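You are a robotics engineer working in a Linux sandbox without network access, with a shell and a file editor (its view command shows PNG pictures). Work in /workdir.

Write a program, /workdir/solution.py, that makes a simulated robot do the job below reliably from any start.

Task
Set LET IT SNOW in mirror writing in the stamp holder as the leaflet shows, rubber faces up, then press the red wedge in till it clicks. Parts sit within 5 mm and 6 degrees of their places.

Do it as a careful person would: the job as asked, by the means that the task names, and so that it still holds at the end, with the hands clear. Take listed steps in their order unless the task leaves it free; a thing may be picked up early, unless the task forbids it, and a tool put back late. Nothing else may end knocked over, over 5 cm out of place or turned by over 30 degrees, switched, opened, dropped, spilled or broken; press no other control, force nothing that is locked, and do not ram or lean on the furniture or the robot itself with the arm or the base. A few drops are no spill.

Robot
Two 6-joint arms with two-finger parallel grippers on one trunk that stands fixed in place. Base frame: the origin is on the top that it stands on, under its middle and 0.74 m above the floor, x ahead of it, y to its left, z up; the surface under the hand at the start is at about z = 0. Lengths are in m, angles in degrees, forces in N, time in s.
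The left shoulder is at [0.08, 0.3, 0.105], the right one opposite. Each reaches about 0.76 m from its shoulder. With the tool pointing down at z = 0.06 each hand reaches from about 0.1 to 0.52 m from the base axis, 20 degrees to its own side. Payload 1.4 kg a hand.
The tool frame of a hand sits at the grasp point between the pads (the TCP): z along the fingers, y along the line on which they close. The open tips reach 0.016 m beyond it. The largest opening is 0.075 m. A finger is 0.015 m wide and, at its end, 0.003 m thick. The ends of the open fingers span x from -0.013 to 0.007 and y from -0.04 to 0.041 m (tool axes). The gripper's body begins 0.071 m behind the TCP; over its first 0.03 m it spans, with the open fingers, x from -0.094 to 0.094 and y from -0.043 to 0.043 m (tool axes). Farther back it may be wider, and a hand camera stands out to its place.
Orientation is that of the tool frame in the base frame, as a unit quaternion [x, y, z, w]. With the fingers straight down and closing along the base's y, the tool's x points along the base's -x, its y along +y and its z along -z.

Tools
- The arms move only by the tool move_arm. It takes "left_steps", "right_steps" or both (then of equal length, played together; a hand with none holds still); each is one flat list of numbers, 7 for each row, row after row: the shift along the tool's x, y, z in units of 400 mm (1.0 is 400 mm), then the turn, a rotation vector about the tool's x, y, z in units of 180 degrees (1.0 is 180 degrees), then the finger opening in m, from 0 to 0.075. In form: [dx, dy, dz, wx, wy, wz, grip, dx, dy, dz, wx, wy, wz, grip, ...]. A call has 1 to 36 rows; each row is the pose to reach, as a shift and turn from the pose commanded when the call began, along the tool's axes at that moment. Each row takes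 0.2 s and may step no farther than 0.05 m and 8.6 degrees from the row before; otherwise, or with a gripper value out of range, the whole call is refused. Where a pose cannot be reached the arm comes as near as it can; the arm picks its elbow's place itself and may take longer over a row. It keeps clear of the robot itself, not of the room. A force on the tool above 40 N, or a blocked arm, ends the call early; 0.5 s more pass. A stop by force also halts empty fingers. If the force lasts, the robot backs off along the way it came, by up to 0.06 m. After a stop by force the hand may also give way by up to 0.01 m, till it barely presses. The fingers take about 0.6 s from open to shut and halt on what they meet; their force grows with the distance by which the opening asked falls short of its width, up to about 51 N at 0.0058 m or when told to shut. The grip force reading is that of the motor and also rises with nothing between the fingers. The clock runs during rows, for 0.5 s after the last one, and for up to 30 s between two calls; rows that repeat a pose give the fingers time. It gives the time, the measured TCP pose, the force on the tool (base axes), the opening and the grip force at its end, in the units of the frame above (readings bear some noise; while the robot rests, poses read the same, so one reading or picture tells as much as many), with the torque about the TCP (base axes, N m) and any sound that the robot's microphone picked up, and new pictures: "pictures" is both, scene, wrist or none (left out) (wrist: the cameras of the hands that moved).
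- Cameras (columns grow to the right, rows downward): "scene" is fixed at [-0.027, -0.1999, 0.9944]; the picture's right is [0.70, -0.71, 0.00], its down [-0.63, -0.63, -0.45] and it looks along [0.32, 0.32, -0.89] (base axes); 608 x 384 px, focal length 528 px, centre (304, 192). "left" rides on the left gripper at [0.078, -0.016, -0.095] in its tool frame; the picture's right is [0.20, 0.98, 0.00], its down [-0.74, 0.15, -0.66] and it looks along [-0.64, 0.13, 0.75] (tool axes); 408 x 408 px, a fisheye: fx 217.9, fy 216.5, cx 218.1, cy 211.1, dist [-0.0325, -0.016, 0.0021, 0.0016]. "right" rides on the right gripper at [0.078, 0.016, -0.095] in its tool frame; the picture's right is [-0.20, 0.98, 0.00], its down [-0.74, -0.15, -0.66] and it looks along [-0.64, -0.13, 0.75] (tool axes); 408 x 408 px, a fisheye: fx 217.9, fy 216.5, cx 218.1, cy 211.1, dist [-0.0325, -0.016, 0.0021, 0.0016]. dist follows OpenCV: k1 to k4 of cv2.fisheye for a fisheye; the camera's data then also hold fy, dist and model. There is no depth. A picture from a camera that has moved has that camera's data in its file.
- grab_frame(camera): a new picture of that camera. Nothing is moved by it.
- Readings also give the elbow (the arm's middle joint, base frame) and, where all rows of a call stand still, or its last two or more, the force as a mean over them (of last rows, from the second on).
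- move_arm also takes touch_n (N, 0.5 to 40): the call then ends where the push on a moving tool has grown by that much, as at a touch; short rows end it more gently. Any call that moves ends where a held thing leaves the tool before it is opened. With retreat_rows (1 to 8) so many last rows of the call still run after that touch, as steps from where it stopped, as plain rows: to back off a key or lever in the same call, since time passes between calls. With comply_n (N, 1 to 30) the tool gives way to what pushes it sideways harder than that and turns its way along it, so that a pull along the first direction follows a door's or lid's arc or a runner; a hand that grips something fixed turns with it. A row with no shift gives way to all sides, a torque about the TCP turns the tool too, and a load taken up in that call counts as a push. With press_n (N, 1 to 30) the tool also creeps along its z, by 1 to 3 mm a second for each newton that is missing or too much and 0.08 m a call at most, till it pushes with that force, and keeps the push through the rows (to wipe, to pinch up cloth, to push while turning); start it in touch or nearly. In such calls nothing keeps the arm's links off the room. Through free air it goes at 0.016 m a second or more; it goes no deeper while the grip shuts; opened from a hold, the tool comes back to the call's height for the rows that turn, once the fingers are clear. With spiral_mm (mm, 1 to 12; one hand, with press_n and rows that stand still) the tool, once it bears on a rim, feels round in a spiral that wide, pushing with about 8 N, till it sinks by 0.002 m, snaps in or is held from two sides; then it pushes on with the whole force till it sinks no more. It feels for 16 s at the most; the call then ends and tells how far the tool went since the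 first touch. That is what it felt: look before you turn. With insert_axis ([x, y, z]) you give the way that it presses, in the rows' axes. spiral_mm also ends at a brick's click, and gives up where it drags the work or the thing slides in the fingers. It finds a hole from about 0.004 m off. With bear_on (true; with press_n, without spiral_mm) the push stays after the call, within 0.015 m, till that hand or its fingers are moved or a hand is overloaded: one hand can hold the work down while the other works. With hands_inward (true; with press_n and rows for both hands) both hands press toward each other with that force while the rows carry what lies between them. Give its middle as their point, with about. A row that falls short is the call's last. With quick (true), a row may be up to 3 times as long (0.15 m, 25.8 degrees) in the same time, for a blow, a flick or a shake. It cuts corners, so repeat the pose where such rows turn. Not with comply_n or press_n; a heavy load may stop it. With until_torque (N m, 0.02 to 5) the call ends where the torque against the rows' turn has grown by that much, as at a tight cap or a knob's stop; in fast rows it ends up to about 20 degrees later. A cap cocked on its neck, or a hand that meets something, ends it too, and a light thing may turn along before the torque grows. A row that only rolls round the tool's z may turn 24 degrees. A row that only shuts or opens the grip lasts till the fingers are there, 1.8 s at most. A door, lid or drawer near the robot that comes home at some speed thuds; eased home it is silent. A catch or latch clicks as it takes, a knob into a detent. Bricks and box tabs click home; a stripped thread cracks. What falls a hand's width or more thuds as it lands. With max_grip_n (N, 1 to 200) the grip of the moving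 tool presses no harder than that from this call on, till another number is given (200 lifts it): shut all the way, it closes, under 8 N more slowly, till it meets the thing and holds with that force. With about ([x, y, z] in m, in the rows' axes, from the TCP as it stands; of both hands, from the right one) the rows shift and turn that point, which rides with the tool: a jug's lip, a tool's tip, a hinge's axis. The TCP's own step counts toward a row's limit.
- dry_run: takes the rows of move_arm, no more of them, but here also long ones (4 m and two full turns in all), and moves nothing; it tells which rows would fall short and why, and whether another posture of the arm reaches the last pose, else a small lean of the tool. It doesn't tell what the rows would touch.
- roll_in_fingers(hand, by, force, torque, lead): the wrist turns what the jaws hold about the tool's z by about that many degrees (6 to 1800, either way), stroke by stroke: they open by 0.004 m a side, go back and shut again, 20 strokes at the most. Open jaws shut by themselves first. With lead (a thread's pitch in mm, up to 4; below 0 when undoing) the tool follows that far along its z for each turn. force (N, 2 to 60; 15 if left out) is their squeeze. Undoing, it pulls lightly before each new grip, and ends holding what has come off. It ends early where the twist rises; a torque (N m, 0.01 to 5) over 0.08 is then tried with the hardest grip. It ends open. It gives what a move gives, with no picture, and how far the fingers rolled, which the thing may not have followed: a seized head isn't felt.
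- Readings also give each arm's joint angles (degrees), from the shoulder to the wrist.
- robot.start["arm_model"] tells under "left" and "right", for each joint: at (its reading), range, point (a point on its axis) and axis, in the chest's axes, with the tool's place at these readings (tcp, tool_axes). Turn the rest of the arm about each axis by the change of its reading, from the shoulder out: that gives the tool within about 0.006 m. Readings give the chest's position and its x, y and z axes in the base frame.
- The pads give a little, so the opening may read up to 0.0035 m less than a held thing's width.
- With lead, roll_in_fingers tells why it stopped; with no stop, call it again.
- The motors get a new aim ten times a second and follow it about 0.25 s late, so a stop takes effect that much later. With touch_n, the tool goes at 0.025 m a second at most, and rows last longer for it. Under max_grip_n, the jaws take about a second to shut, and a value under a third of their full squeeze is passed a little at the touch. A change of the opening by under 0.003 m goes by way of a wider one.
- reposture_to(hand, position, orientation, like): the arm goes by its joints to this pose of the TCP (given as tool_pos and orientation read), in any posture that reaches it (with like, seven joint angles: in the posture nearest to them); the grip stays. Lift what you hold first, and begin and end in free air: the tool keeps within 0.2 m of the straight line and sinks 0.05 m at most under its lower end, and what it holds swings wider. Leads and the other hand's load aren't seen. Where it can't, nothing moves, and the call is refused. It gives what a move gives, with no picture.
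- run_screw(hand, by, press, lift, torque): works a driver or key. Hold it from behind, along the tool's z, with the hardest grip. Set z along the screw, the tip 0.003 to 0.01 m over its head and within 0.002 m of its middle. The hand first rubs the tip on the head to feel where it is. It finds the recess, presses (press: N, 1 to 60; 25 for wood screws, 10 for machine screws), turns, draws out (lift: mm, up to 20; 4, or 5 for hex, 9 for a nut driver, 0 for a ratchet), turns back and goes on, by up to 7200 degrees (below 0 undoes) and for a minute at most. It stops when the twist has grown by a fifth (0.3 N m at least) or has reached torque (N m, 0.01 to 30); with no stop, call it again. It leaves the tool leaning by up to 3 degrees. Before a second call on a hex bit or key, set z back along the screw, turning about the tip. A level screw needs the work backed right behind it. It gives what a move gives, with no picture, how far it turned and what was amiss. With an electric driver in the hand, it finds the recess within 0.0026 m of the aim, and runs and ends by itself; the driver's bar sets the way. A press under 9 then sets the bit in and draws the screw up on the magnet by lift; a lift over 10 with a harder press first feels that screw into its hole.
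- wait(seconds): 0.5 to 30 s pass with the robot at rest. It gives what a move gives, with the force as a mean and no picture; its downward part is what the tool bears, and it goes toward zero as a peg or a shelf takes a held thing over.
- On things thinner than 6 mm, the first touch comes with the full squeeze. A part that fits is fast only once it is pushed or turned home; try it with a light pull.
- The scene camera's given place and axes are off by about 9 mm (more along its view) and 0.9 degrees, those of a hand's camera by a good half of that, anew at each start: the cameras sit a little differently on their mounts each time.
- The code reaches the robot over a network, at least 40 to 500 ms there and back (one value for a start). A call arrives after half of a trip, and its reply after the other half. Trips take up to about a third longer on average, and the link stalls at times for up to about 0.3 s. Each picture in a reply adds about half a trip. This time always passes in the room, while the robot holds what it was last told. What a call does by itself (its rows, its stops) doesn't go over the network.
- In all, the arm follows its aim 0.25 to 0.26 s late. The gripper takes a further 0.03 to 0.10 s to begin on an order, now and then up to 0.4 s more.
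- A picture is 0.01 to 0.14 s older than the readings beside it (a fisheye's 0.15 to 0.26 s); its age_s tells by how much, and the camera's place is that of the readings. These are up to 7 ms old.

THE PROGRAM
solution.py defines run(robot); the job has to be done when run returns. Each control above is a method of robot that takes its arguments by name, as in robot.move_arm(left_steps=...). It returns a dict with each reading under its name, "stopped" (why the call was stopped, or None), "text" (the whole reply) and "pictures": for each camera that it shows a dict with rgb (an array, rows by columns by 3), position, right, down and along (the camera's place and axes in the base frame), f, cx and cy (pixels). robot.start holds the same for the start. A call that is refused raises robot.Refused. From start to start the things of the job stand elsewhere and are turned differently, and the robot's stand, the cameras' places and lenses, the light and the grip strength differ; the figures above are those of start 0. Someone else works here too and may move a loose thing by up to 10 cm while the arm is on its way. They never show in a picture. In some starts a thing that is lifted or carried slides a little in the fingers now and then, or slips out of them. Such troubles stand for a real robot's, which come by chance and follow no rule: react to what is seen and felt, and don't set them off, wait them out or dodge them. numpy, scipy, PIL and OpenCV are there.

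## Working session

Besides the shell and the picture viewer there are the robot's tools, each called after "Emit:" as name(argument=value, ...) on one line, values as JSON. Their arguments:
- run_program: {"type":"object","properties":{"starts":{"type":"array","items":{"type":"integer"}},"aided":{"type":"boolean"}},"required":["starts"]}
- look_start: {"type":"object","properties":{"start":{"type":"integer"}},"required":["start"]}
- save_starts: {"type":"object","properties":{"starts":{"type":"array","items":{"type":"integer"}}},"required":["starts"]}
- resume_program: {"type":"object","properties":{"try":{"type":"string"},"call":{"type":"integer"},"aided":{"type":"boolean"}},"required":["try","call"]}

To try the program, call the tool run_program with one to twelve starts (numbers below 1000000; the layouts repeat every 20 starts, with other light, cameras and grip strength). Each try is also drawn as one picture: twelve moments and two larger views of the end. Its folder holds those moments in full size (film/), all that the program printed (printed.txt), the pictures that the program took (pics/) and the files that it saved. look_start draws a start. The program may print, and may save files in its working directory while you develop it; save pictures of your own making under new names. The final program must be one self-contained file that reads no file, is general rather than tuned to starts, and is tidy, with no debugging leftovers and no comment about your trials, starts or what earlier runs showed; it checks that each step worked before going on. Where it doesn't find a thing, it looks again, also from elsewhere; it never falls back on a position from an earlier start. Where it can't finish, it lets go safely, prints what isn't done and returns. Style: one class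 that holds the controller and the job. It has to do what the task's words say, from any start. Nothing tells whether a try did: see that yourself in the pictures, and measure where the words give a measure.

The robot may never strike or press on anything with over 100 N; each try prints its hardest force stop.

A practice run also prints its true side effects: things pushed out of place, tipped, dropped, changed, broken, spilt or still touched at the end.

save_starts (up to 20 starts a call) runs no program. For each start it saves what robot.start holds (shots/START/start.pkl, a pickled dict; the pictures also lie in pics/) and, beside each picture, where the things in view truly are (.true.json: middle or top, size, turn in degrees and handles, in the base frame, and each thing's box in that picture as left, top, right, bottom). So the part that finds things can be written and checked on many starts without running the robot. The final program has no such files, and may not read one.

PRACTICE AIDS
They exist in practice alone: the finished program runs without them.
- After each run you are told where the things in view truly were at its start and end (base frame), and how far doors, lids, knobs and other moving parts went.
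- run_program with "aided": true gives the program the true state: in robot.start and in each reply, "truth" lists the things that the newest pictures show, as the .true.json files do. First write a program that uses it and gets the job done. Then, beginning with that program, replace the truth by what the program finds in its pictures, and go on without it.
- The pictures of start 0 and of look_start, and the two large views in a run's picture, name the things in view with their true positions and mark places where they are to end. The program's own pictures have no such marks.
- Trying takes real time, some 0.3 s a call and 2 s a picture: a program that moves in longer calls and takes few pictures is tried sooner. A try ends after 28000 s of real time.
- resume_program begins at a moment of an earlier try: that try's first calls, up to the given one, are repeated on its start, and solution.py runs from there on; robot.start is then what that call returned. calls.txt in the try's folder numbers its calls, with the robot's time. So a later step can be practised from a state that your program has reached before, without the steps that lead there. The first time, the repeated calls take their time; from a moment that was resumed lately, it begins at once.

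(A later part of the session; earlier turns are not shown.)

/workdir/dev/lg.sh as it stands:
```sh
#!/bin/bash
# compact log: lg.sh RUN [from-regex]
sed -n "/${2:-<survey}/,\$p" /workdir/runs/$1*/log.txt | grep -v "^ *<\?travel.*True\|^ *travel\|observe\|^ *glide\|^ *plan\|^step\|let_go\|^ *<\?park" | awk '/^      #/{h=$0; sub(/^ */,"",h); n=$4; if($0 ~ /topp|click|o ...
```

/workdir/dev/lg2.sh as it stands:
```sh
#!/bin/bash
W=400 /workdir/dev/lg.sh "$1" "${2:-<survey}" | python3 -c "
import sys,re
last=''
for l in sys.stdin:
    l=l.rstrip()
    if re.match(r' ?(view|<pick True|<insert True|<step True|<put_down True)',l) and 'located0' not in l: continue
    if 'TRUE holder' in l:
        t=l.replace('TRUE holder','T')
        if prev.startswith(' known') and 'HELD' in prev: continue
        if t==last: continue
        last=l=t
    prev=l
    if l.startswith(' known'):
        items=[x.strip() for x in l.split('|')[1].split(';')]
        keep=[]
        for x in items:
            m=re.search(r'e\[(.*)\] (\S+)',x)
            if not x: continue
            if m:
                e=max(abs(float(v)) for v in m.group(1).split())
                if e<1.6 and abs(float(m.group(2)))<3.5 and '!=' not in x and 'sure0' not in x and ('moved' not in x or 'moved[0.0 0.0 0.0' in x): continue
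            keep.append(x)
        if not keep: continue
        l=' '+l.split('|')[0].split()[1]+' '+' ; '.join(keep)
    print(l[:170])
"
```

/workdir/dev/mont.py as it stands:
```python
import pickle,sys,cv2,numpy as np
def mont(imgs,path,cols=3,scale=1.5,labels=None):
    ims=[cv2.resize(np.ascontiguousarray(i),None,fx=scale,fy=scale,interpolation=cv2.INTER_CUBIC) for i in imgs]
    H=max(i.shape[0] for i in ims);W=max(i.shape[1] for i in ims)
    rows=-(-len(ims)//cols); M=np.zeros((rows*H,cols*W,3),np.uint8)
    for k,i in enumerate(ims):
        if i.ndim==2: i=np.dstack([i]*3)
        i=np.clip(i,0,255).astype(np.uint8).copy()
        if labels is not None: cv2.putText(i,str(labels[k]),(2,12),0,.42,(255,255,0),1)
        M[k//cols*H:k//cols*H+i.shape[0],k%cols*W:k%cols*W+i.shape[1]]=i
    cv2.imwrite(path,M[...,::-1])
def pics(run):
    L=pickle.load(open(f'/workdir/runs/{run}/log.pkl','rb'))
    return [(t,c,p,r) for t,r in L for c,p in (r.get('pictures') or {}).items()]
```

```bash
cd /workdir/dev; cat p5_find.py
```

```text
# ---------------------------------------------------------------- finding the parts

DISC = np.array([p for p in lattice(*[np.arange(-10, 11)] * 2).reshape(-1, 2) if p @ p < 106])
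READINGS = [(letter, yaw) for letter in STROKES for yaw in range(0, 180 if letter in SAME_UPSIDE_DOWN else 360, 10)]
CUBE_TURNS = Rotation.create_group("O").as_matrix()
CUBE_SKIN = np.array([p for p in lattice(*[np.linspace(-1, 1, 9)] * 3).reshape(-1, 3) if np.abs(p).max() == 1])
SIDES = (np.eye(3), turn("x", 90), turn("y", 90))


def centred(rows):
    return unit(rows - rows.mean(-1, keepdims=True))


TEMPLATES = centred(np.array([np.tanh(sample(MODELS[letter].glyph, DISC @ turn("z", yaw)[:2, :2] * 10 + 160) / 1.4)
                              for letter, yaw in READINGS]))


def half_size(kind):
    return np.array([8, 12, 16] if kind == WEDGE else [10, 12, 15]) * MM


def in_channel(T, holder):
    return holder is not None and (np.abs(apply(inverse(holder.T), T[:3, 3])) < (0.12, 0.007, 0.035)).all()


def beside_holder(points, holder):
    """How far the points are outside the holder's outline."""
    return (np.abs(apply(inverse(holder.T), points)[..., :2]) - (0.135, 0.029)).max(-1) if holder else np.inf


def resting(kind, T, holder):
    """The nearest pose in which the part lies flat on what is under it."""
    floor = holder.T if in_channel(T, holder) else pose(None, ground(T[:3, 3]) * UP)
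    local = inverse(floor) @ T
    k = np.abs(local[2, :3]).argmax()
    up = local[:3, k] * np.sign(local[2, k])
    axis = np.cross(up, UP)
    level = Rotation.from_rotvec(unit(axis) * np.arctan2(np.linalg.norm(axis), up[2])).as_matrix()
    return floor @ pose(level @ local[:3, :3], (*local[:2, 3], half_size(kind)[k]))


def leans(part, holder):
    distance, angle = gap(part.T, resting(part.kind, part.T, holder))
    return distance > 6 * MM or angle > 6


def merit(found):
    return found.edges + found.match


def fit_flat(views, kind, T, others, holder):
    sights = [(view, MODELS[kind]) for view in views]
    return Record(kind=kind, **vars(fit(sights, resting(kind, T, holder), freedom((4, 4, 0.2), (0.3, 0.3, 8)), others, 3)))


def fit_free(views, kind, T, others, shift, angle):
    sights = [(view, MODELS[kind]) for view in views]
    return Record(kind=kind, **vars(fit(sights, T, freedom([shift] * 3, [angle] * 3), others, 3)))


def allow_lean(views, flat, T, others, holder):
    """The flat fit of a part, or one from T in which it leans, where that suits the pictures clearly better."""
    if flat.edges > 0.55 and not 0 < flat.match < 0.85:
        return flat
    free = fit_free(views, flat.kind, T, others, 4, 10)
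    distance, angle = gap(free.T, resting(flat.kind, free.T, holder))
    lowest = free.T[2, 3] - np.abs(free.T[2, :3]) @ half_size(flat.kind)
    floor = apply(inverse(holder.T), free.T[:3, 3])[2] - free.T[2, 3] if in_channel(free.T, holder) else 0
    better = merit(free) > merit(flat) + 0.15 and (distance > 8 * MM or angle > 9) and lowest + floor > -1.5 * MM
    return free if better else flat


def proofread(view, found, others):
    """The letter, either way up, that suits a stamp's face best."""
    if found.match > 0.91:
        return found
    starts = [found.T @ pose(turn("z", yaw), (x * MM, 0, 0)) for yaw in (0, 180) for x in (-4, 0, 4)]
    trials = [Record(kind=letter, **vars(fit([(view, MODELS[letter])], T, freedom((2, 2, 0.2), (0.3, 0.3, 4)), others, 3)))
              for letter in STROKES for T in starts[:3 if letter in SAME_UPSIDE_DOWN else 6]]
    best = max(trials, key=lambda trial: trial.match)
    return best if best.match > found.match + 0.03 else found


def colour_share(views, kind, T, others):
    """The share of the part's outline that has its colour, or None where it is out of sight."""
    points = apply(T, lattice(*[(-0.6, 0, 0.6)] * 3).reshape(-1, 3) * half_size(kind))
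    colours = np.vstack([sample(view.image, project(view, points))[seen(view, points, others)] for view in views])
    if len(colours) < 12:
        return None
    if kind == WEDGE:
        return is_red(colours).mean()
    pale = (colours.mean(1) > 60) & is_wood(colours).any()
    return np.mean(~is_red(colours) & ~is_blue(colours) & (is_wood(colours) | pale))


def overhead(view, z, others, reach=0.2):
    """The picture as from straight above, a pixel to the mm in a level plane."""
    steps = np.arange(-reach, reach, MM)
    points = lattice(view.T[0, 3] + steps, view.T[1, 3] + steps, [z])[:, :, 0]
    coarse = points[::4, ::4]
    valid = seen(view, coarse.reshape(-1, 3), others).reshape(coarse.shape[:2]) & (beyond_board(coarse) < 0.13)
    valid = cv2.resize(valid.astype(np.uint8), points.shape[:2], interpolation=cv2.INTER_NEAREST)
    return points, sample(view.image, project(view, points)), valid > 0


def summits(values, spacing, least):
    """Indices of the local maxima above least, the highest first."""
    top = np.argwhere((values > least) & (values == cv2.dilate(values, np.ones((spacing, spacing)))))
    kept = []
    for index in sorted(top, key=lambda i: -values[tuple(i)]):
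        if all(np.abs(index - other).max() > spacing / 2 for other in kept):
            kept.append(index)
    return [tuple(index) for index in kept]


def find_letters(view, others, holder):
    """Stamps that show their letter to the camera and are not among the others."""
    points, colour, valid = overhead(view, 0.038, others)
    grey = np.sqrt(colour[..., :2].sum(2))
    paper = cv2.morphologyEx(grey, cv2.MORPH_CLOSE, np.ones((9, 9)))
    ink = np.clip(1 - grey / (paper + 1) - 0.1, 0, 0.3) * ~is_blue(cv2.dilate(colour, np.ones((7, 7)))) * ~is_wood(colour)
    density = cv2.GaussianBlur(ink.astype(np.float32), (0, 0), 4) * valid
    shifts = lattice(*[np.arange(-7, 8)] * 2).reshape(-1, 2)
    stamps = []
    for index in summits(np.pad(density[18:-18, 18:-18], 18), 13, 0.012)[:30]:
        patches = index + shifts[:, None] + DISC
        scores = centred(grey[patches[..., 0], patches[..., 1]]) @ TEMPLATES.T
        best, trials, tried = scores.max(0), [], []
        for k in np.argsort(-best)[:12]:
            letter, yaw = READINGS[k]
            if best[k] < max(0.6, best.max() - 0.1) or any(l == letter and abs(y - yaw) < 25 for l, y in tried):
                continue
            tried.append(READINGS[k])
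            sight = points[tuple(index + shifts[scores[:, k].argmax()])] - view.T[:3, 3]
            for height in (0.015, 0.024, 0.034):
                middle = view.T[:3, 3] + sight * (height + GLYPH_HEIGHT - view.T[2, 3]) / sight[2] - GLYPH_HEIGHT * UP
                T = pose(turn("z", yaw), middle)
                if gap(T, resting(letter, T, holder))[0] < 7 * MM and clearance(middle[None], others)[0] > 0:
                    trials.append(fit_flat([view], letter, T, others, holder))
        if trials:
            found = max(trials, key=merit)
            found = allow_lean([view], found, found.T, others, holder)
            whole = face_in_sight(view, found.T, others).mean() > 0.8
            if whole and is_stamp(found) and all(gap(found.T, s.T)[0] > 0.016 for s in stamps):
                stamps.append(proofread(view, found, others))
    return stamps


def is_stamp(found):
    return found.match > 0.8 and merit(found) > 1.28


def without_rim(view):
    """A copy of the view in which the rim of the board is left out."""
    corners = np.c_[BOARD_HALF * [(1, 1), (1, -1), (-1, -1), (-1, 1), (1, 1)], np.zeros(5)]
    mask = np.ones_like(view.usable)
    for z in np.linspace(-2 * MM, BOARD_TOP, 4):
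        line = project(view, along(corners + z * UP, 0.01))
        cv2.polylines(mask, [line.round().astype(np.int32)], False, 0, 4)
    return Record(**{**vars(view), "usable": view.usable & mask, "tensor": view.tensor * mask[..., None]})


def odd_spots(views, others, red):
    """Places where the pictures show something red, or else something that is not the bare board or table."""
    bins = np.arange(-0.46, 0.46, 2 * MM)
    evidence = np.zeros((len(bins) - 1,) * 2, np.float32)
    for view in map(without_rim, views):
        directions = rays(view, view.pixels[::2, ::2])
        colour, tensor = view.image[::2, ::2], view.tensor[::2, ::2]
        below = on_plane(view.T, directions, 0.005)
        if red:
            odd = is_red(colour)
        else:
            sharp = tensor[..., 0] + tensor[..., 2] > 0.04 ** 2
            odd = (sharp | (beyond_board(below) < -3 * MM)) & ~is_blue(colour) & ~is_red(colour) & (colour.mean(2) > 50)
        odd &= (view.usable[::2, ::2] > 0) & (directions @ view.T[2, :3] < -0.5) & (beyond_board(below) < 0.12)
        directions = directions[odd][~hidden(below[odd], view.T[:3, 3], [*view.fingers, *others], 2.5 * MM)]
        points = on_plane(view.T, directions, 0.024 if red else 0.018)
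        area = (2 * np.linalg.norm(points - view.T[:3, 3], axis=1) / view.focal[0] / MM) ** 2
        tally = np.histogram2d(points[:, 0], points[:, 1], (bins, bins), weights=area / 4)[0]
        evidence += np.minimum(cv2.GaussianBlur(tally.astype(np.float32), (0, 0), 4), 0.5)
    return [np.array([bins[i] + MM, bins[j] + MM, 0.02]) for i, j in summits(evidence, 13, 0.06)]


def best_views(views, point, others, count):
    useful = [view for view in views if seen(view, point + np.outer((0, 0.008), UP), others).all()]
    return sorted(useful, key=lambda view: np.linalg.norm(view.T[:3, 3] - point))[:count]


def find_block(views, kind, spot, others, holder):
    """The wedge or an unread stamp near the spot, lying in any way, or None."""
    views = [Record(**{**vars(without_rim(view)), "usable": view.usable}) for view in best_views(views, spot, others, 3)]
    if not views:
        return None
    others = in_the_way(others, views, spot, 0.04)
    shifts = lattice(np.arange(-14, 15, 2), np.arange(-14, 15, 2), [0]).reshape(-1, 3) * MM
    trials = []
    for side, yaw in itertools.product(SIDES, range(0, 180, 12)):
        T = resting(kind, pose(turn("z", yaw) @ side, spot), holder)
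        score, count = [sum(v) for v in zip(*[edge_score(view, MODELS[kind], T, shifts, others) for view in views])]
        trials.append((score.max() / (count + 10), shifted(T, shifts[score.argmax()])))
    found = max((fit_flat(views, kind, T, others, holder) for _, T in sorted(trials, key=lambda t: -t[0])[:5]), key=merit)
    found = allow_lean(views, found, found.T, others, holder)
    apart = clearance(found.T[None, :3, 3], others)[0] > 4 * MM
    least = 0.25 if kind == WEDGE or beyond_board(found.T[:3, 3]) < -0.015 else 0.39 if len(views) == 1 else 0.33
    return found if apart and found.edges > least and (colour_share(views, kind, found.T, others) or 0) > 0.85 else None


def stray_rays(view, kind, others, holder):
    """The sight lines that show the part's colour where neither the table nor a known thing accounts for it."""
    mask = (is_red(view.image) if kind == WEDGE else is_wood(view.image, 1.28)) & (view.usable > 0)
    eye, below = view.T[:3, 3], on_plane(view.T, rays(view, view.pixels[mask]), BOARD_TOP)
    known = [(body, T) for body, T in others if T is not holder.T or kind == WEDGE and body.middle[0] > 0.1]
    stray = (beyond_board(below) < (0.1 if kind == WEDGE else -3 * MM)) | hidden(below, eye, bodies_of([holder]), -1 * MM)
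    stray[stray] = ~hidden(below[stray], eye, [*view.fingers, *known], 1.5 * MM)
    mask[mask] = stray
    mask = cv2.morphologyEx(mask.astype(np.uint8), cv2.MORPH_OPEN, np.ones((4, 4))) > 0
    return rays(view, view.pixels[mask]) @ view.T[:3, :3].T


def find_stray(views, kind, others, holder):
    """A rough guess at a part that lies on or against the holder, or None."""
    best = (130 * MM ** 2, None)
    for view in views:
        ways = stray_rays(view, kind, others, holder)
        ways = ways[ways[:, 2] < -0.55]
        points = view.T[:3, 3] + ways * (0.036 - view.T[2, 3]) / ways[:, 2:]
        points = points[beside_holder(points, holder) < 0.025]
        for seed in points[::50]:
            patch = points[np.linalg.norm(points - seed, axis=1) < 0.02]
            area = ((patch - view.T[:3, 3]) ** 2).sum() / view.focal.prod()
            if area > best[0]:
                T = pose(holder.T[:3, :3] @ SIDES[1], patch.mean(0))
                best = (area, Record(kind=kind, T=T, edges=0.25 + (beside_holder(T[:3, 3], holder) < 0), match=0.0))
    return best[1]


def covered(view, half, T, shifts):
    """The share of the view's stray sight lines that meet a box, for each shift of its pose."""
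    local = view.ways @ T[:3, :3]
    middle, span = ((T[:3, 3] + shifts - view.T[:3, 3]) @ T[:3, :3])[:, None] / local, half / np.abs(local)
    return ((middle - span).max(2) < (middle + span).min(2)).mean(1)


def find_leaning(views, kind, spot, others, holder):
    """A block near the spot, lying in any way on whatever is there, or None. It takes views from several sides."""
    lines, marked = [(0.1 * np.eye(3), spot)], []
    for view in views:
        ways = stray_rays(view, kind, others, holder)
        ways = ways[np.linalg.norm(np.cross(spot - view.T[:3, 3], ways), axis=1) < 0.028]
        if len(ways) > 60:
            lines.append((np.eye(3) - np.outer(unit(ways.mean(0)), unit(ways.mean(0))), view.T[:3, 3]))
            marked.append(Record(**vars(view), ways=ways[::len(ways) // 50]))
    if not marked:
        return None
    middle = np.linalg.solve(sum(A for A, _ in lines), sum(A @ point for A, point in lines))
    others, half = in_the_way(others, marked, middle, 0.04), np.abs(MODELS[kind].points).max(0)
    under = middle + lattice(*[np.arange(-45, 46)] * 2, [0])[:, :, 0] * MM
    heights = np.maximum(relief(under, others), ground(under)) - middle[2] + 1.5 * MM
    axes = turn("z", heading(holder.T[:, 0]))
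    shifts = lattice(np.arange(-8, 9, 2), np.arange(-10, 11, 2), [0]).reshape(-1, 3) * MM @ axes.T
    trials = []
    for side, yaw, tilt in itertools.product(SIDES, range(0, 360, 15), range(0, 85, 13)):
        T = pose(axes @ turn("ZX", (yaw, tilt)) @ side, middle)
        skin = CUBE_SKIN * (half - 1 * MM) @ T[:3, :3].T
        cells = ((skin + shifts[:, None]) / MM + 45.5).astype(int)
        lifted = shifts + np.outer((heights[cells[..., 0], cells[..., 1]] - skin[:, 2]).max(1), UP)
        cover = sum(covered(view, half, T, lifted) for view in marked)
        likely = np.argsort(-cover)[:30]
        score = sum(edge_score(view, MODELS[kind], T, lifted[likely], others)[0] for view in marked) + 100 * cover[likely]
        trials.append((score.max(), shifted(T, lifted[likely[score.argmax()]])))
    fits = [fit_free(marked, kind, T, others, 3, 10) for _, T in sorted(trials, key=lambda t: -t[0])[:24]]
    fits = [fit_free(marked, kind, found.T, others, 3, 10) for found in fits]
    found = max(fits, key=lambda f: f.edges * f.count + 100 * sum(covered(view, half, f.T, np.zeros((1, 3))) for view in marked))
    return found if found.edges > 0.2 else None


def pad_cue(views, T, others):
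    """How much whiter a stamp is round its face than round its foot."""
    ring = along([(10, 12, 0), (-10, 12, 0), (-10, -12, 0), (10, -12, 0), (10, 12, 0)], 2) * MM
    whiteness = []
    for z in (11.8 * MM, -12.6 * MM):
        points, samples = apply(T, ring + z * UP), [0.7]
        for view in views:
            colour = sample(view.image, project(view, points)) + 10
            shown = seen(view, points, others) & (points[:, 2] > T[2, 3] + 9.5 * MM) & ~is_blue(colour)
            samples += list((colour[:, 2] / colour[:, 0])[shown])
        whiteness.append(np.mean(samples) if len(samples) > 5 else None)
    return 0.0 if None in whiteness else np.clip(whiteness[0] - whiteness[1], -0.15, 0.15)


def toe_cue(views, T, others):
    """How well the wedge's outline suits those pictures, each taken by itself, that show its taper."""
    weights = [abs(unit(view.T[:3, 3] - T[:3, 3]) @ T[:3, 1]) + 0.05 for view in views]
    return 2 * np.average([fit_free([view], WEDGE, T, others, 1, 1).edges for view in views], weights=weights)


def orient(views, block, others, holder):
    """The likeliest way in which a block lies, with its letter where that shows."""
    kind = WEDGE if block.kind == WEDGE else None
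    others, trials = in_the_way(others, views, block.T[:3, 3], 0.03), []
    for R in CUBE_TURNS:
        T = block.T @ pose(R)
        found = fit_free(views, kind, T, others, 2, 4) if leans(block, holder) else fit_flat(views, kind, T, others, holder)
        found.score = found.edges + (toe_cue if kind else pad_cue)(views, found.T, others)
        masks = [(view, face_in_sight(view, found.T, others)) for view in views if kind is None]
        readings = [(face_terms(view, MODELS[letter], found.T, mask)[2], letter)
                    for view, mask in masks if mask.mean() > 0.7 for letter in STROKES]
        if readings:
            match, letter = max(readings)
            read = fit([(view, MODELS[letter]) for view in views], found.T, freedom((1, 1, 1), (2, 2, 2)), others, 2)
            if match > 0.45 and read.match > 0.78:
                found = Record(kind=letter, T=found.T, edges=found.edges, score=found.score + read.match)
            else:
                found.score += max(match, 0) - 0.45
        trials.append(found)
    return max(trials, key=lambda found: found.score)


def find_load(view, kind, expected, hand):
    """Where a held part is, or None. It counts as having slid only where that suits the picture clearly better."""
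    readable = kind in STROKES and face_in_sight(view, expected, []).mean() > 0.9
    shape, axes = MODELS[kind if readable or kind == WEDGE else None], hand[:3, :3]
    shifts = lattice(np.arange(-9, 9.1, 1.5), [0], np.arange(-9, 12.1, 1.5)).reshape(-1, 3) * MM @ axes.T
    trials = [fit([(view, shape)], expected, freedom((0.5, 0.2, 1), (0.2, 0.2, 0.2), axes))]
    for pitch in range(-24, 25, 8):
        T = nudge(expected, np.r_[0, 0, 0, np.radians(pitch) * axes[:, 1]])
        scores = edge_score(view, shape, T, shifts)[0] - 200 * np.linalg.norm(shifts, axis=1)
        for _ in range(3):
            shift = shifts[scores.argmax()]
            scores[np.linalg.norm(shifts - shift, axis=1) < 3.5 * MM] = -np.inf
            trials.append(fit([(view, shape)], shifted(T, shift), freedom((1, 0.2, 2), (0.2, 2, 0.2), axes)))
    scores = np.array([t.edges * t.count / 48 + t.match + (colour_share([view], kind, t.T, []) or 0) / 2 for t in trials])
    best = np.argmax(scores - [np.dot(gap(t.T, expected), (15, 0.006)) + 0.2 * (t is not trials[0]) for t in trials])
    if scores[best] < (1.2 if readable else 0.6):
        return None
    sight, step = unit(expected[:3, 3] - view.T[:3, 3]), offset(trials[best].T, expected)
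    moved = np.linalg.norm(np.cross(step[:3], sight)) / (2 * MM), abs(step[:3] @ sight) / (7 * MM), gap(trials[best].T, expected)[1] / 10
    return shifted(trials[best].T, 2 * MM * sight) if max(moved) > 1 else expected


def find_leaflet(views):
    """The leaflet, which stands behind the board."""
    shape = MODELS["leaflet"]
    shifts = lattice(np.arange(-60, 61, 2), np.arange(-30, 41, 2), [0]).reshape(-1, 3) * MM
    trials = []
    for yaw in np.arange(-8, 8.1):
        T = pose(turn("z", yaw), (0, BOARD_HALF[1] + 0.02, 0))
        score = sum(edge_score(view, shape, T, shifts)[0] for view in views if view.T[1, 3] > -0.03)
        trials.append((score.max(), shifted(T, shifts[score.argmax()])))
    return Record(kind="leaflet", T=max(trials, key=lambda t: t[0])[1])


def end_in_place(views, T, others):
    """Whether the red stop is where this pose of the holder has it, or None where it is out of sight."""
    points = apply(T, lattice((124, 128, 132), np.arange(-18, 19, 6), [12]).reshape(-1, 3) * MM)
    red = np.concatenate([is_red(sample(view.image, project(view, points)))[seen(view, points, others)] for view in views])
    return red.mean() > 0.55 if len(red) > 10 else None


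def find_holder(views, spot, others):
    """The pose of the holder, if its red stop is at the spot, or None."""
    shape, spot = MODELS["holder"], np.r_[spot[:2], 0.021]
    strip = lattice(np.arange(-240, -10, 8), np.arange(-30, 31, 1.5), [6]).reshape(-1, 3) * MM
    yaws, lengthwise = np.arange(0, 360, 3), []
    for yaw in yaws:
        R = turn("z", yaw)
        points, votes = spot + strip @ R.T, []
        for view in best_views(views, spot - 0.09 * R[:, 0], others, 2):
            pixels, normals = edge_pixels(view, points, R[:, 0])
            along_it, across_it = [np.tanh(edge_strength(view, pixels, n) / 0.1) for n in (normals, normals[:, ::-1] * (1, -1))]
            votes.append(np.mean((along_it - across_it) * inside(view.usable, pixels) * ~is_blue(sample(view.image, pixels))))
        lengthwise.append(max(votes, default=0))
    yaw = yaws[np.argmax(lengthwise)]
    way = turn("z", yaw)[:, 0]
    views = list({id(view): view for d in (0.0, 0.13, 0.25) for view in best_views(views, spot - d * way, others, 2)}.values())
    if not views:
        return None
    shifts = lattice(np.arange(-12, 13, 3), np.arange(-10, 11, 2), (-8, -4, 0)).reshape(-1, 3) * MM
    trials = []
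    for swing, roll in itertools.product(np.arange(-4.5, 5, 1.5), (-6, 0, 6)):
        T = pose(turn("ZX", (yaw + swing, roll)), spot) @ pose(None, (-0.128, 0, 0))
        score = sum(edge_score(view, shape, T, shifts @ T[:3, :3].T, others)[0] for view in views)
        trials.append((score.max(), T @ pose(None, shifts[score.argmax()])))
    sights = [(view, shape) for view in views]
    trials = [fit(sights, T, freedom((5, 5, 4), (4, 4, 3)), others) for _, T in sorted(trials, key=lambda t: -t[0])[:5]]
    found = max(trials, key=merit)
    return levelled(found.T) if found.edges > 0.35 and end_in_place(views, found.T, others) else None


def levelled(T):
    """The holder's pose, laid flat on the board if it is all but that."""
    corners = apply(T, mirrored([0.135, 0.029, 0]))
    flat = pose(turn("z", heading(T[:, 0])), (*T[:2, 3], BOARD_TOP + 0.012))
    return flat if np.abs(corners[:, 2] - flat[2, 3]).max() < 1.7 * MM else T
```

```bash
cd /workdir/dev; cat lg3.sh lg4.sh lib.py; ls /workdir /workdir/*/ | head -80
```

```text
#!/bin/bash
# detailed log: lg3.sh RUN [from-regex]
sed -n "/${2:-.}/,\$p" /workdir/runs/$1*/log.txt | grep -v "observe\|travel\|^ *glide\|rows12\|<look_at\|plan\|^step\|<step\|let_go\|park" | sed 's/  */ /g; s/ after .*//' | awk '/^ #/{h=$4" "$5" "$6" "$7" "$8; if($0~/sound|stopp/)print; next} /<glide/{print "   g",$(NF-5),$(NF-4),$(NF-3),$(NF-1),h; next} /known/{sub(/\|.*HELD/,"| HELD")} {print}' | cut -c1-150
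#!/bin/bash
# only what is out of the ordinary
/workdir/dev/lg2.sh "$1" "$2" | grep -v "^ {\|<step\|<plan move\|look_at\|<inspect\|<examine\|<search\|<finish\|<press\|<make_room\|<set_aside" | python3 -c "
import sys,re
for l in sys.stdin:
    l=l.rstrip().replace('-0.0','0.0')
    if 'HELD' in l and 'sure1 moved[0.0 0.0 0.0' in l and '!=' not in l:
        m=re.search(r'HELD.*e\[(.*)\] (\S+)',l)
        if m and max(abs(float(v)) for v in m.group(1).split())<2.5 and abs(float(m.group(2)))<3: continue
    if l.startswith(' T ['):
        m=re.findall(r'\[(\S+) (\S+) (\S+)\]\S+/(\d+)',l.replace('[ ','['))
        if all(abs((float(x)+110+10)%20-10)<2.5 and abs(float(y))<1.5 and abs(float(z)-15)<1.5 and int(t)<3 for x,y,z,t in m): continue
    l=re.sub(r'move\((\w)\w+ c(\S+) w\d+ slot(\w+) to.*',r'\1 c\2 >\3',l)
    if l.startswith(' insert'): continue
    print(l[:130])
"
import os; os.environ["OMP_NUM_THREADS"]=os.environ["OPENBLAS_NUM_THREADS"]="1"
import pickle,sys,time,glob
for _f in sorted(glob.glob('/workdir/dev/p[0-9]_*.py')): exec(compile(open(_f).read(),_f,'exec'))
from mont import mont,pics
np.set_printoptions(precision=2, suppress=True, linewidth=170)
def mmdeg(A,B): return offset(A,B)*np.r_[[1e3]*3,[57.3]*3]
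def overlay(view,items,centre,half=.03,size=300,others=()):
    z=centre-view.T[:3,3]; d=np.linalg.norm(z); z/=d
    x=unit(view.T[:3,0]-z*(z@view.T[:3,0])); y=np.cross(z,x)
    g=(np.arange(size)+.5)/size*2*half-half; U,V=np.meshgrid(g,g)
    im=sample(view.rgb,project(view,centre+U[...,None]*x+V[...,None]*y),cv2.INTER_CUBIC)
    im=np.clip((im/255.)**.7*270,0,255).astype(np.uint8)
    for shape,T in items:
        P=apply(T,shape.points); k=facing(view,shape,T)&seen(view,P,others)
        for p in P[k]:
            w=p-view.T[:3,3]; w=w/(w@z)*d
            cv2.circle(im,(int((w@x+half)/2/half*size),int((w@y+half)/2/half*size)),1,(0,255,0),-1)
    return im
def kind_of(name):
    return {'stamp holder':'holder','locking wedge':WEDGE,'snowflake stamp':'*'}.get(name) or (name[7].upper() if name.startswith('letter') else None)
def tpose(t): return pose(turn('z',t['yaw']),t['centre'])
def revive(v):
    u=make_view(dict(rgb=v.rgb,right=(1,0,0),down=(0,1,0),along=(0,0,1),position=(0,0,0),f=v.focal[0],fy=v.focal[1],cx=v.centre[0],cy=v.centre[1],dist=v.dist))
    v.image,v.tensor,v.usable,v.pixels=u.image,u.tensor,u.usable,u.pixels
    return v
def load_views():
    V,truth=pickle.load(open('/workdir/dev/V.pkl','rb'))
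    return [revive(v) for v in V],truth
def load_survey(run):
    V,truth,arms=pickle.load(open(f'/workdir/runs/{run}/survey.pkl','rb'))
    b=[t for t in truth if 'board' in t['name']][0]; B=tpose(b); B[2,3]=0
    return [revive(v) for v in V],[(kind_of(t['name']),inverse(B)@tpose(t),t.get('tilt')) for t in truth if kind_of(t['name'])],arms
def frames(run):
    F=pickle.load(open(glob.glob(f'/workdir/runs/{run}*/frames.pkl')[0] if '/' not in run else run,'rb'))
    return {v.number:revive(v) for v in F}
def annotate(v,scale=2,gamma=.75):
    im=cv2.resize((np.clip((v.rgb/255.)**gamma*265,0,255)).astype(np.uint8),None,fx=scale,fy=scale,interpolation=cv2.INTER_CUBIC)
    for k,T in getattr(v,'parts',[]):
        sh=MODELS[k]; P=apply(T,sh.points); keep=facing(v,sh,T)&seen(Record(**{**vars(v),'fingers':v.fingers[:4]}),P,[])
        for p in project(v,P[keep]): cv2.circle(im,tuple(((p+.5)*scale-.5).round().astype(int)),1 if scale>2 else 0,(0,255,0),-1)
    return im
/workdir:
dev
pics
runs
shots
solution.py
start0
tab.py
v

/workdir/dev/:
005_start17.pkl
005_start2.pkl
D.pkl
V.pkl
a1.py
a2.py
a3.py
a4.py
a5.py
a6.py
a7.py
a8.py
b1.py
b2.py
b3.py
b4.py
b5.py
b6.py
b7.py
b8.py
b9.py
base.py
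c1.py
c10.py
c11.py
c12.py
c13.py
c2.py
c3.py
c4.py
c5.py
c6.py
c7.py
c8.py
c9.py
cam.py
db.py
ds.py
e1.py
e2.py
e3.py
f1.py
f2.py
f3.py
f4.py
f5.py
f6.py
g1.py
g2.py
g3.py
g4.py
g5.py
grid.py
hd.py
ikt.py
lg.sh
lg2.sh
lg3.sh
lg4.sh
lib.py
m1.py
m2.py
m3.py
m4.py
mont.py
p1_geo.py
p2_models.py
p3_vis.py
```

```bash
cd /workdir/dev; ls ../runs | tail -8; cat lg2.sh; cat t2.py; grep -n "T!=\*" ../runs/032*start4*/log.txt | head -3 | cut -c1-400
```

```text
030_start5
031_start1
032_start0
032_start12
032_start14
032_start3
032_start4
032_start9
#!/bin/bash
W=400 /workdir/dev/lg.sh "$1" "${2:-<survey}" | python3 -c "
import sys,re
last=''
for l in sys.stdin:
    l=l.rstrip()
    if re.match(r' ?(view|<pick True|<insert True|<step True|<put_down True)',l) and 'located0' not in l: continue
    if 'TRUE holder' in l:
        t=l.replace('TRUE holder','T')
        if prev.startswith(' known') and 'HELD' in prev: continue
        if t==last: continue
        last=l=t
    prev=l
    if l.startswith(' known'):
        items=[x.strip() for x in l.split('|')[1].split(';')]
        keep=[]
        for x in items:
            m=re.search(r'e\[(.*)\] (\S+)',x)
            if not x: continue
            if m:
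                e=max(abs(float(v)) for v in m.group(1).split())
                if e<1.6 and abs(float(m.group(2)))<3.5 and '!=' not in x and 'sure0' not in x and ('moved' not in x or 'moved[0.0 0.0 0.0' in x): continue
            keep.append(x)
        if not keep: continue
        l=' '+l.split('|')[0].split()[1]+' '+' ; '.join(keep)
    print(l[:170])
"

import pickle,time,traceback
class Spy:
    def __init__(s,robot):
        s.r=robot; s.start=robot.start; s.f=open('log.txt','w'); s.truth={}; s.B=None; s.n=0; s.t=0; s.frames=[]; s.fresh={}
        s.note(robot.start)
    def log(s,*a): print(*a,file=s.f,flush=True)
    def note(s,r):
        tr=r.get('truth') or []
        for t in tr:
            if 'board' in t['name'] and s.B is None:
                s.B=pose(turn('z',t['yaw']),t['centre']); s.B[2,3]=0
        if tr: s.fresh=tr
    def true_parts(s):
        out=[]
        for t in s.fresh:
            n=t['name']; k={'stamp holder':'holder','locking wedge':WEDGE,'snowflake stamp':'*'}.get(n) or (n[7].upper() if n.startswith('letter') else None)
            if k and s.B is not None: out.append((k,inverse(s.B)@pose(turn('z',t['yaw']),t['centre']),t.get('tilt',0)))
        return out
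    def move_arm(s,**k):
        r=s.r.move_arm(**k); s.n+=1; s.note(r) if r.get('pictures') else 0; s.t=r['t']; side=[x for x in k if x.endswith('_steps')][0][:-6]
        snd=['sound '+str(r['heard'])] if r.get('heard') else []
        s.log(f"      #{s.n} t{r['t']:.1f} {side[0]} rows{len(k[side+'_steps'])//7} F{np.round(r[side+'_contact_force'],0)} w{r[side+'_gripper_width']*1e3:.1f} g{r[side+'_grip_force']:.0f}",r['stopped'] or '',*snd)
        return r
    def grab_frame(s,**k):
        r=s.r.grab_frame(**k); s.n+=1; s.note(r); return r
    def __getattr__(s,n): return getattr(s.r,n)
def f6(A,B): return ' '.join(f'{x:.1f}' for x in offset(A,B)*np.r_[[1e3]*3,[57.3]*3])
def short(x):
    if isinstance(x,Record):
        if hasattr(x,'side'): return x.side
        if hasattr(x,'slack'): return f'move({x.arm.side} c{x.cost:.2f} w{x.grasp.width*1e3:.0f} slot{x.slot} to{(x.goal[:2,3]*1e3).round()})'
        if hasattr(x,'kind'): return f'{x.kind}@{(x.T[:3,3]*1e3).round(1)}/{heading(x.T[:,0]):.0f}/up{x.T[2,2]:.2f}'
        if hasattr(x,'number'): return f'view{x.number}'
    if isinstance(x,np.ndarray): return str(((x[:3,3] if x.shape==(4,4) else x)*1e3).round(1)) if x.size<=16 else '..'
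    if isinstance(x,float): return f'{x:.4g}'
    return str(x)[:30]
def traced(job,spy,names):
    depth=[0]
    def wrap(name):
        f=getattr(job,name)
        def g(*a,**k):
            spy.log(' '*depth[0]+name,*map(short,a)); depth[0]+=1; t0=time.process_time()
            try: r=f(*a,**k)
            finally: depth[0]-=1
            extra=''
            if name=='glide': extra='miss '+f6(hand_pose(a[0]),a[1])
            spy.log(' '*depth[0]+'<'+name,short(r),f'{time.process_time()-t0:.1f}s',extra)
            if name in('observe','survey'): report(job,spy,r,a[0] if a else None)
            return r
        setattr(job,name,g)
    for n in names:
        if hasattr(job,n): wrap(n)
    st=job.step
    def step():
        dump(job,spy); return st()
    job.step=step
    pic=job.picture
    def picture(arm):
        spy.prior=arm.held.grasp.copy() if arm.held else None; before=hand_pose(arm); q0=arm.q.copy(); v=pic(arm)
        spy.log(f'      view{v.number} call#{spy.n} located{int(v.located)} surprise',f6(v.T@arm.hand,before),'after',f6(v.T@arm.hand,hand_pose(arm)))
        spy.frames.append(Record(**{k:x for k,x in vars(v).items() if k not in('image','tensor','pixels','usable')},truth=spy.true_parts(),prior=spy.prior,hand=arm.hand,side=arm.side))
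        return v
    job.picture=picture
def report(job,spy,view,arm):
    tp=spy.true_parts(); out=[]
    things=[(p,p.T,'') for p in [*job.parts,job.holder] if p and view and p.seen==view.number]
    if arm and arm.held: things.append((arm.held,view.T@arm.hand@arm.held.grasp,f'HELD sure{int(arm.held.sure)} moved[{f6(arm.held.grasp,spy.prior)}] '))
    for p,T,tag in things:
        c=[t for t in tp if gap(t[1],T)[0]<0.02]
        if c:
            k,U,tilt=min(c,key=lambda t:gap(t[1],T)[0]); d=(T[:3,3]-U[:3,3])*1e3; dy=(heading(T[:,0])-heading(U[:,0])+90)%180-90
            if tag or k!=p.kind or np.abs(d).max()>0.8 or abs(dy)>1.5 or k=='holder': out.append(f"{tag}{p.kind}{'' if k==p.kind else '!='+k} e{d.round(1)} {dy:.1f} tilt{tilt}")
        elif tp: out.append(f'{tag}{p.kind} notruth')
    spy.log('        known',''.join(str(p.kind or '?')[0] for p in job.parts),'|',' ; '.join(out))
    if spy.frames and view:
        spy.frames[-1].parts=[(p.kind,p.T) for p in [*job.parts,job.holder] if p]+([(arm.held.kind,view.T@arm.hand@arm.held.grasp)] if arm.held else [])
    H=[t[1] for t in tp if t[0]=='holder']
    if H:
        inside_=[(k,inverse(H[0])@U,tilt) for k,U,tilt in tp if k!='holder' and (np.abs((inverse(H[0])@U)[:3,3])<(.13,.02,.04)).all()]
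        spy.log('        TRUE holder',short(H[0]),f'{heading(H[0][:,0]):.1f}',*[f'{k}{(U[:3,3]*1e3).round(1)}{heading(U[:,0]):.0f}/{t}' for k,U,t in sorted(inside_,key=lambda x:x[1][0,3])[-2:]])
NAMES='finish set_aside make_room inspect_line survey step plan pick insert put_down let_go glide travel observe examine search look_at park recover lock press verify clear'.split()
def dump(job,spy):
    pickle.dump(({k:v for k,v in vars(job).items() if k not in('robot','reply') and not callable(v)},spy.B,spy.n),open(f'state{spy.n}.pkl','wb'))
def restore(job,spy,path):
    d,spy.B,spy.n=pickle.load(open(path,'rb')); vars(job).update(d); job.reply=spy.start
    for p in job.parts+[a.held for a in job.arms if a.held]: p.proofread=getattr(p,'proofread',False)
def run(robot):
    np.set_printoptions(precision=2,suppress=True,linewidth=200)
    spy=Spy(robot); job=StampSetter(spy); traced(job,spy,NAMES)
    try:
        dev_main(job,spy)
    except Exception:
        spy.log(traceback.format_exc()); print(traceback.format_exc()[-600:])
    pickle.dump(spy.frames,open('frames.pkl','wb'))
    print('t',spy.t,'calls',spy.n,'pics',job.pictures,'cpu',round(time.process_time()))
849:        known HALw?WONS*TI*T? | T!=* e[19.1 -3.7 -0. ] -3.0 tilt0 ; None!=T e[-0.8  0.   0. ] 1.2 tilt0
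```

```bash
cd /workdir/dev; sed -n 795,870p ../runs/032*start4*/log.txt | grep -v "glide\|rows12" | cut -c1-200
```

```text
      #220 t504.7 r rows4 F[0. 0. 1.] w36.0 g0 
      #221 t506.3 r rows5 F[ 0. -0.  1.] w36.0 g0 
      #222 t507.5 r rows2 F[ 0. -1.  2.] w23.0 g51 
      #223 t508.9 r rows4 F[ 1. -1. -1.] w23.0 g51 
 <pick True 1.2s 
 put_down right [100. -80.  24.] 0.006
  travel right [100.  -79.9 100.5]
      #224 t509.7 r rows1 F[-2. -0. -1.] w23.0 g50 
      #225 t512.1 r rows9 F[2. 2. 1.] w23.0 g50 
  <travel True 0.1s 
  observe right
      #226 t513.3 r rows3 F[1. 3. 1.] w23.0 g51 
      view49 call#226 located1 surprise -0.1 -0.7 -0.1 -0.2 0.0 0.6 after -0.1 -0.2 -0.1 -0.1 0.0 0.0
  <observe view49 1.4s 
        known HALw?WONS*TI* | HELD sure1 moved[-0.0 0.0 -0.0 0.0 0.0 0.0] T e[-1.1  0.5 -1.1] 0.6 tilt0
        TRUE holder [-95. -58.  21.] -9.0 I[10.   0.6 15. ]-180/0 *[30.4 -0.2 15. ]-180/0
      #227 t518.1 r rows14 F[1. 1. 0.] w23.0 g51 
      #228 t519.3 r rows3 F[-1.  0.  1.] w23.0 g51 
      #229 t520.3 r rows2 F[-0. -0.  1.] w23.0 g51 
  let_go right 0.006
      #230 t521.5 r rows2 F[-1. -1. -1.] w36.0 g0 
      #231 t522.7 r rows3 F[-1.  0. -1.] w36.0 g0 
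   observe right
      #232 t523.9 r rows3 F[ 0.  1. -1.] w36.0 g0 
      view50 call#232 located1 surprise 2.1 -1.1 0.3 -0.5 -0.4 -0.1 after 0.2 -0.0 -0.1 -0.1 -0.0 -0.1
   <observe view50 1.2s 
        known HALw?WONS*TI*T | 
        TRUE holder [-95. -58.  21.] -9.0 I[10.   0.6 15. ]-180/0 *[30.4 -0.2 15. ]-180/0
  <let_go None 1.3s 
 <put_down True 2.7s 
<step None 4.2s 
step
 plan T@[100.2 -80.   24. ]/119/up1.00 8
 <plan move(left c1.16 w24 slot8 to[-45. -66.]) 0.0s 
 pick T@[100.2 -80.   24. ]/119/up1.00 move(left c1.16 w24 slot8 to[-45. -66.])
  travel left [100.5 -80.4  82. ]
   park right
      #233 t528.7 r rows14 F[-0.  1.  1.] w36.0 g0 
   <park True 0.1s 
      #234 t532.9 l rows18 F[-2.  1. -0.] w36.0 g0 
  <travel True 0.1s 
  observe left
      #235 t534.1 l rows3 F[-1.  1. -1.] w36.0 g0 
      view51 call#235 located1 surprise 1.3 -0.3 -0.2 -0.1 -0.0 0.4 after 0.3 -0.0 -0.1 -0.1 -0.0 -0.1
  <observe view51 1.1s 
        known HALw?WONS*TI*T? | T!=* e[19.1 -3.7 -0. ] -3.0 tilt0 ; None!=T e[-0.8  0.   0. ] 1.2 tilt0
        TRUE holder [-95. -58.  21.] -9.0 I[10.   0.6 15. ]-180/0 *[30.4 -0.2 15. ]-180/0
 <pick False 1.2s 
<step None 1.3s 
step
 examine None@[100.2 -80.   24. ]/121/up1.00
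  look_at [100.2 -80.   24. ] 0.17 [ 561.5  339.5 -754.6]
   travel left [ 79.8 -71.9  98.3]
      #236 t538.7 l rows14 F[ 2. -1.  1.] w74.9 g0 
   <travel True 0.1s 
   observe left
      #237 t539.9 l rows3 F[ 2. -2.  1.] w74.9 g0 
      view52 call#237 located1 surprise 0.7 3.1 -0.4 0.8 0.0 -0.9 after -0.2 0.6 -0.1 0.1 0.1 0.1
   <observe view52 0.9s 
        known HALw?WONS*TI*T | 
        TRUE holder [-95. -58.  21.] -9.0 I[10.   0.6 15. ]-180/0 *[30.4 -0.2 15. ]-180/0
  <look_at view52 1.0s 
 <examine None 1.6s 
<step None 1.6s 
step
 plan None@[100.4 -80.2  24. ]/119/up1.00 None
 <plan move(right c1.19 w24 slotNone to[100. -80.]) 0.3s 
```

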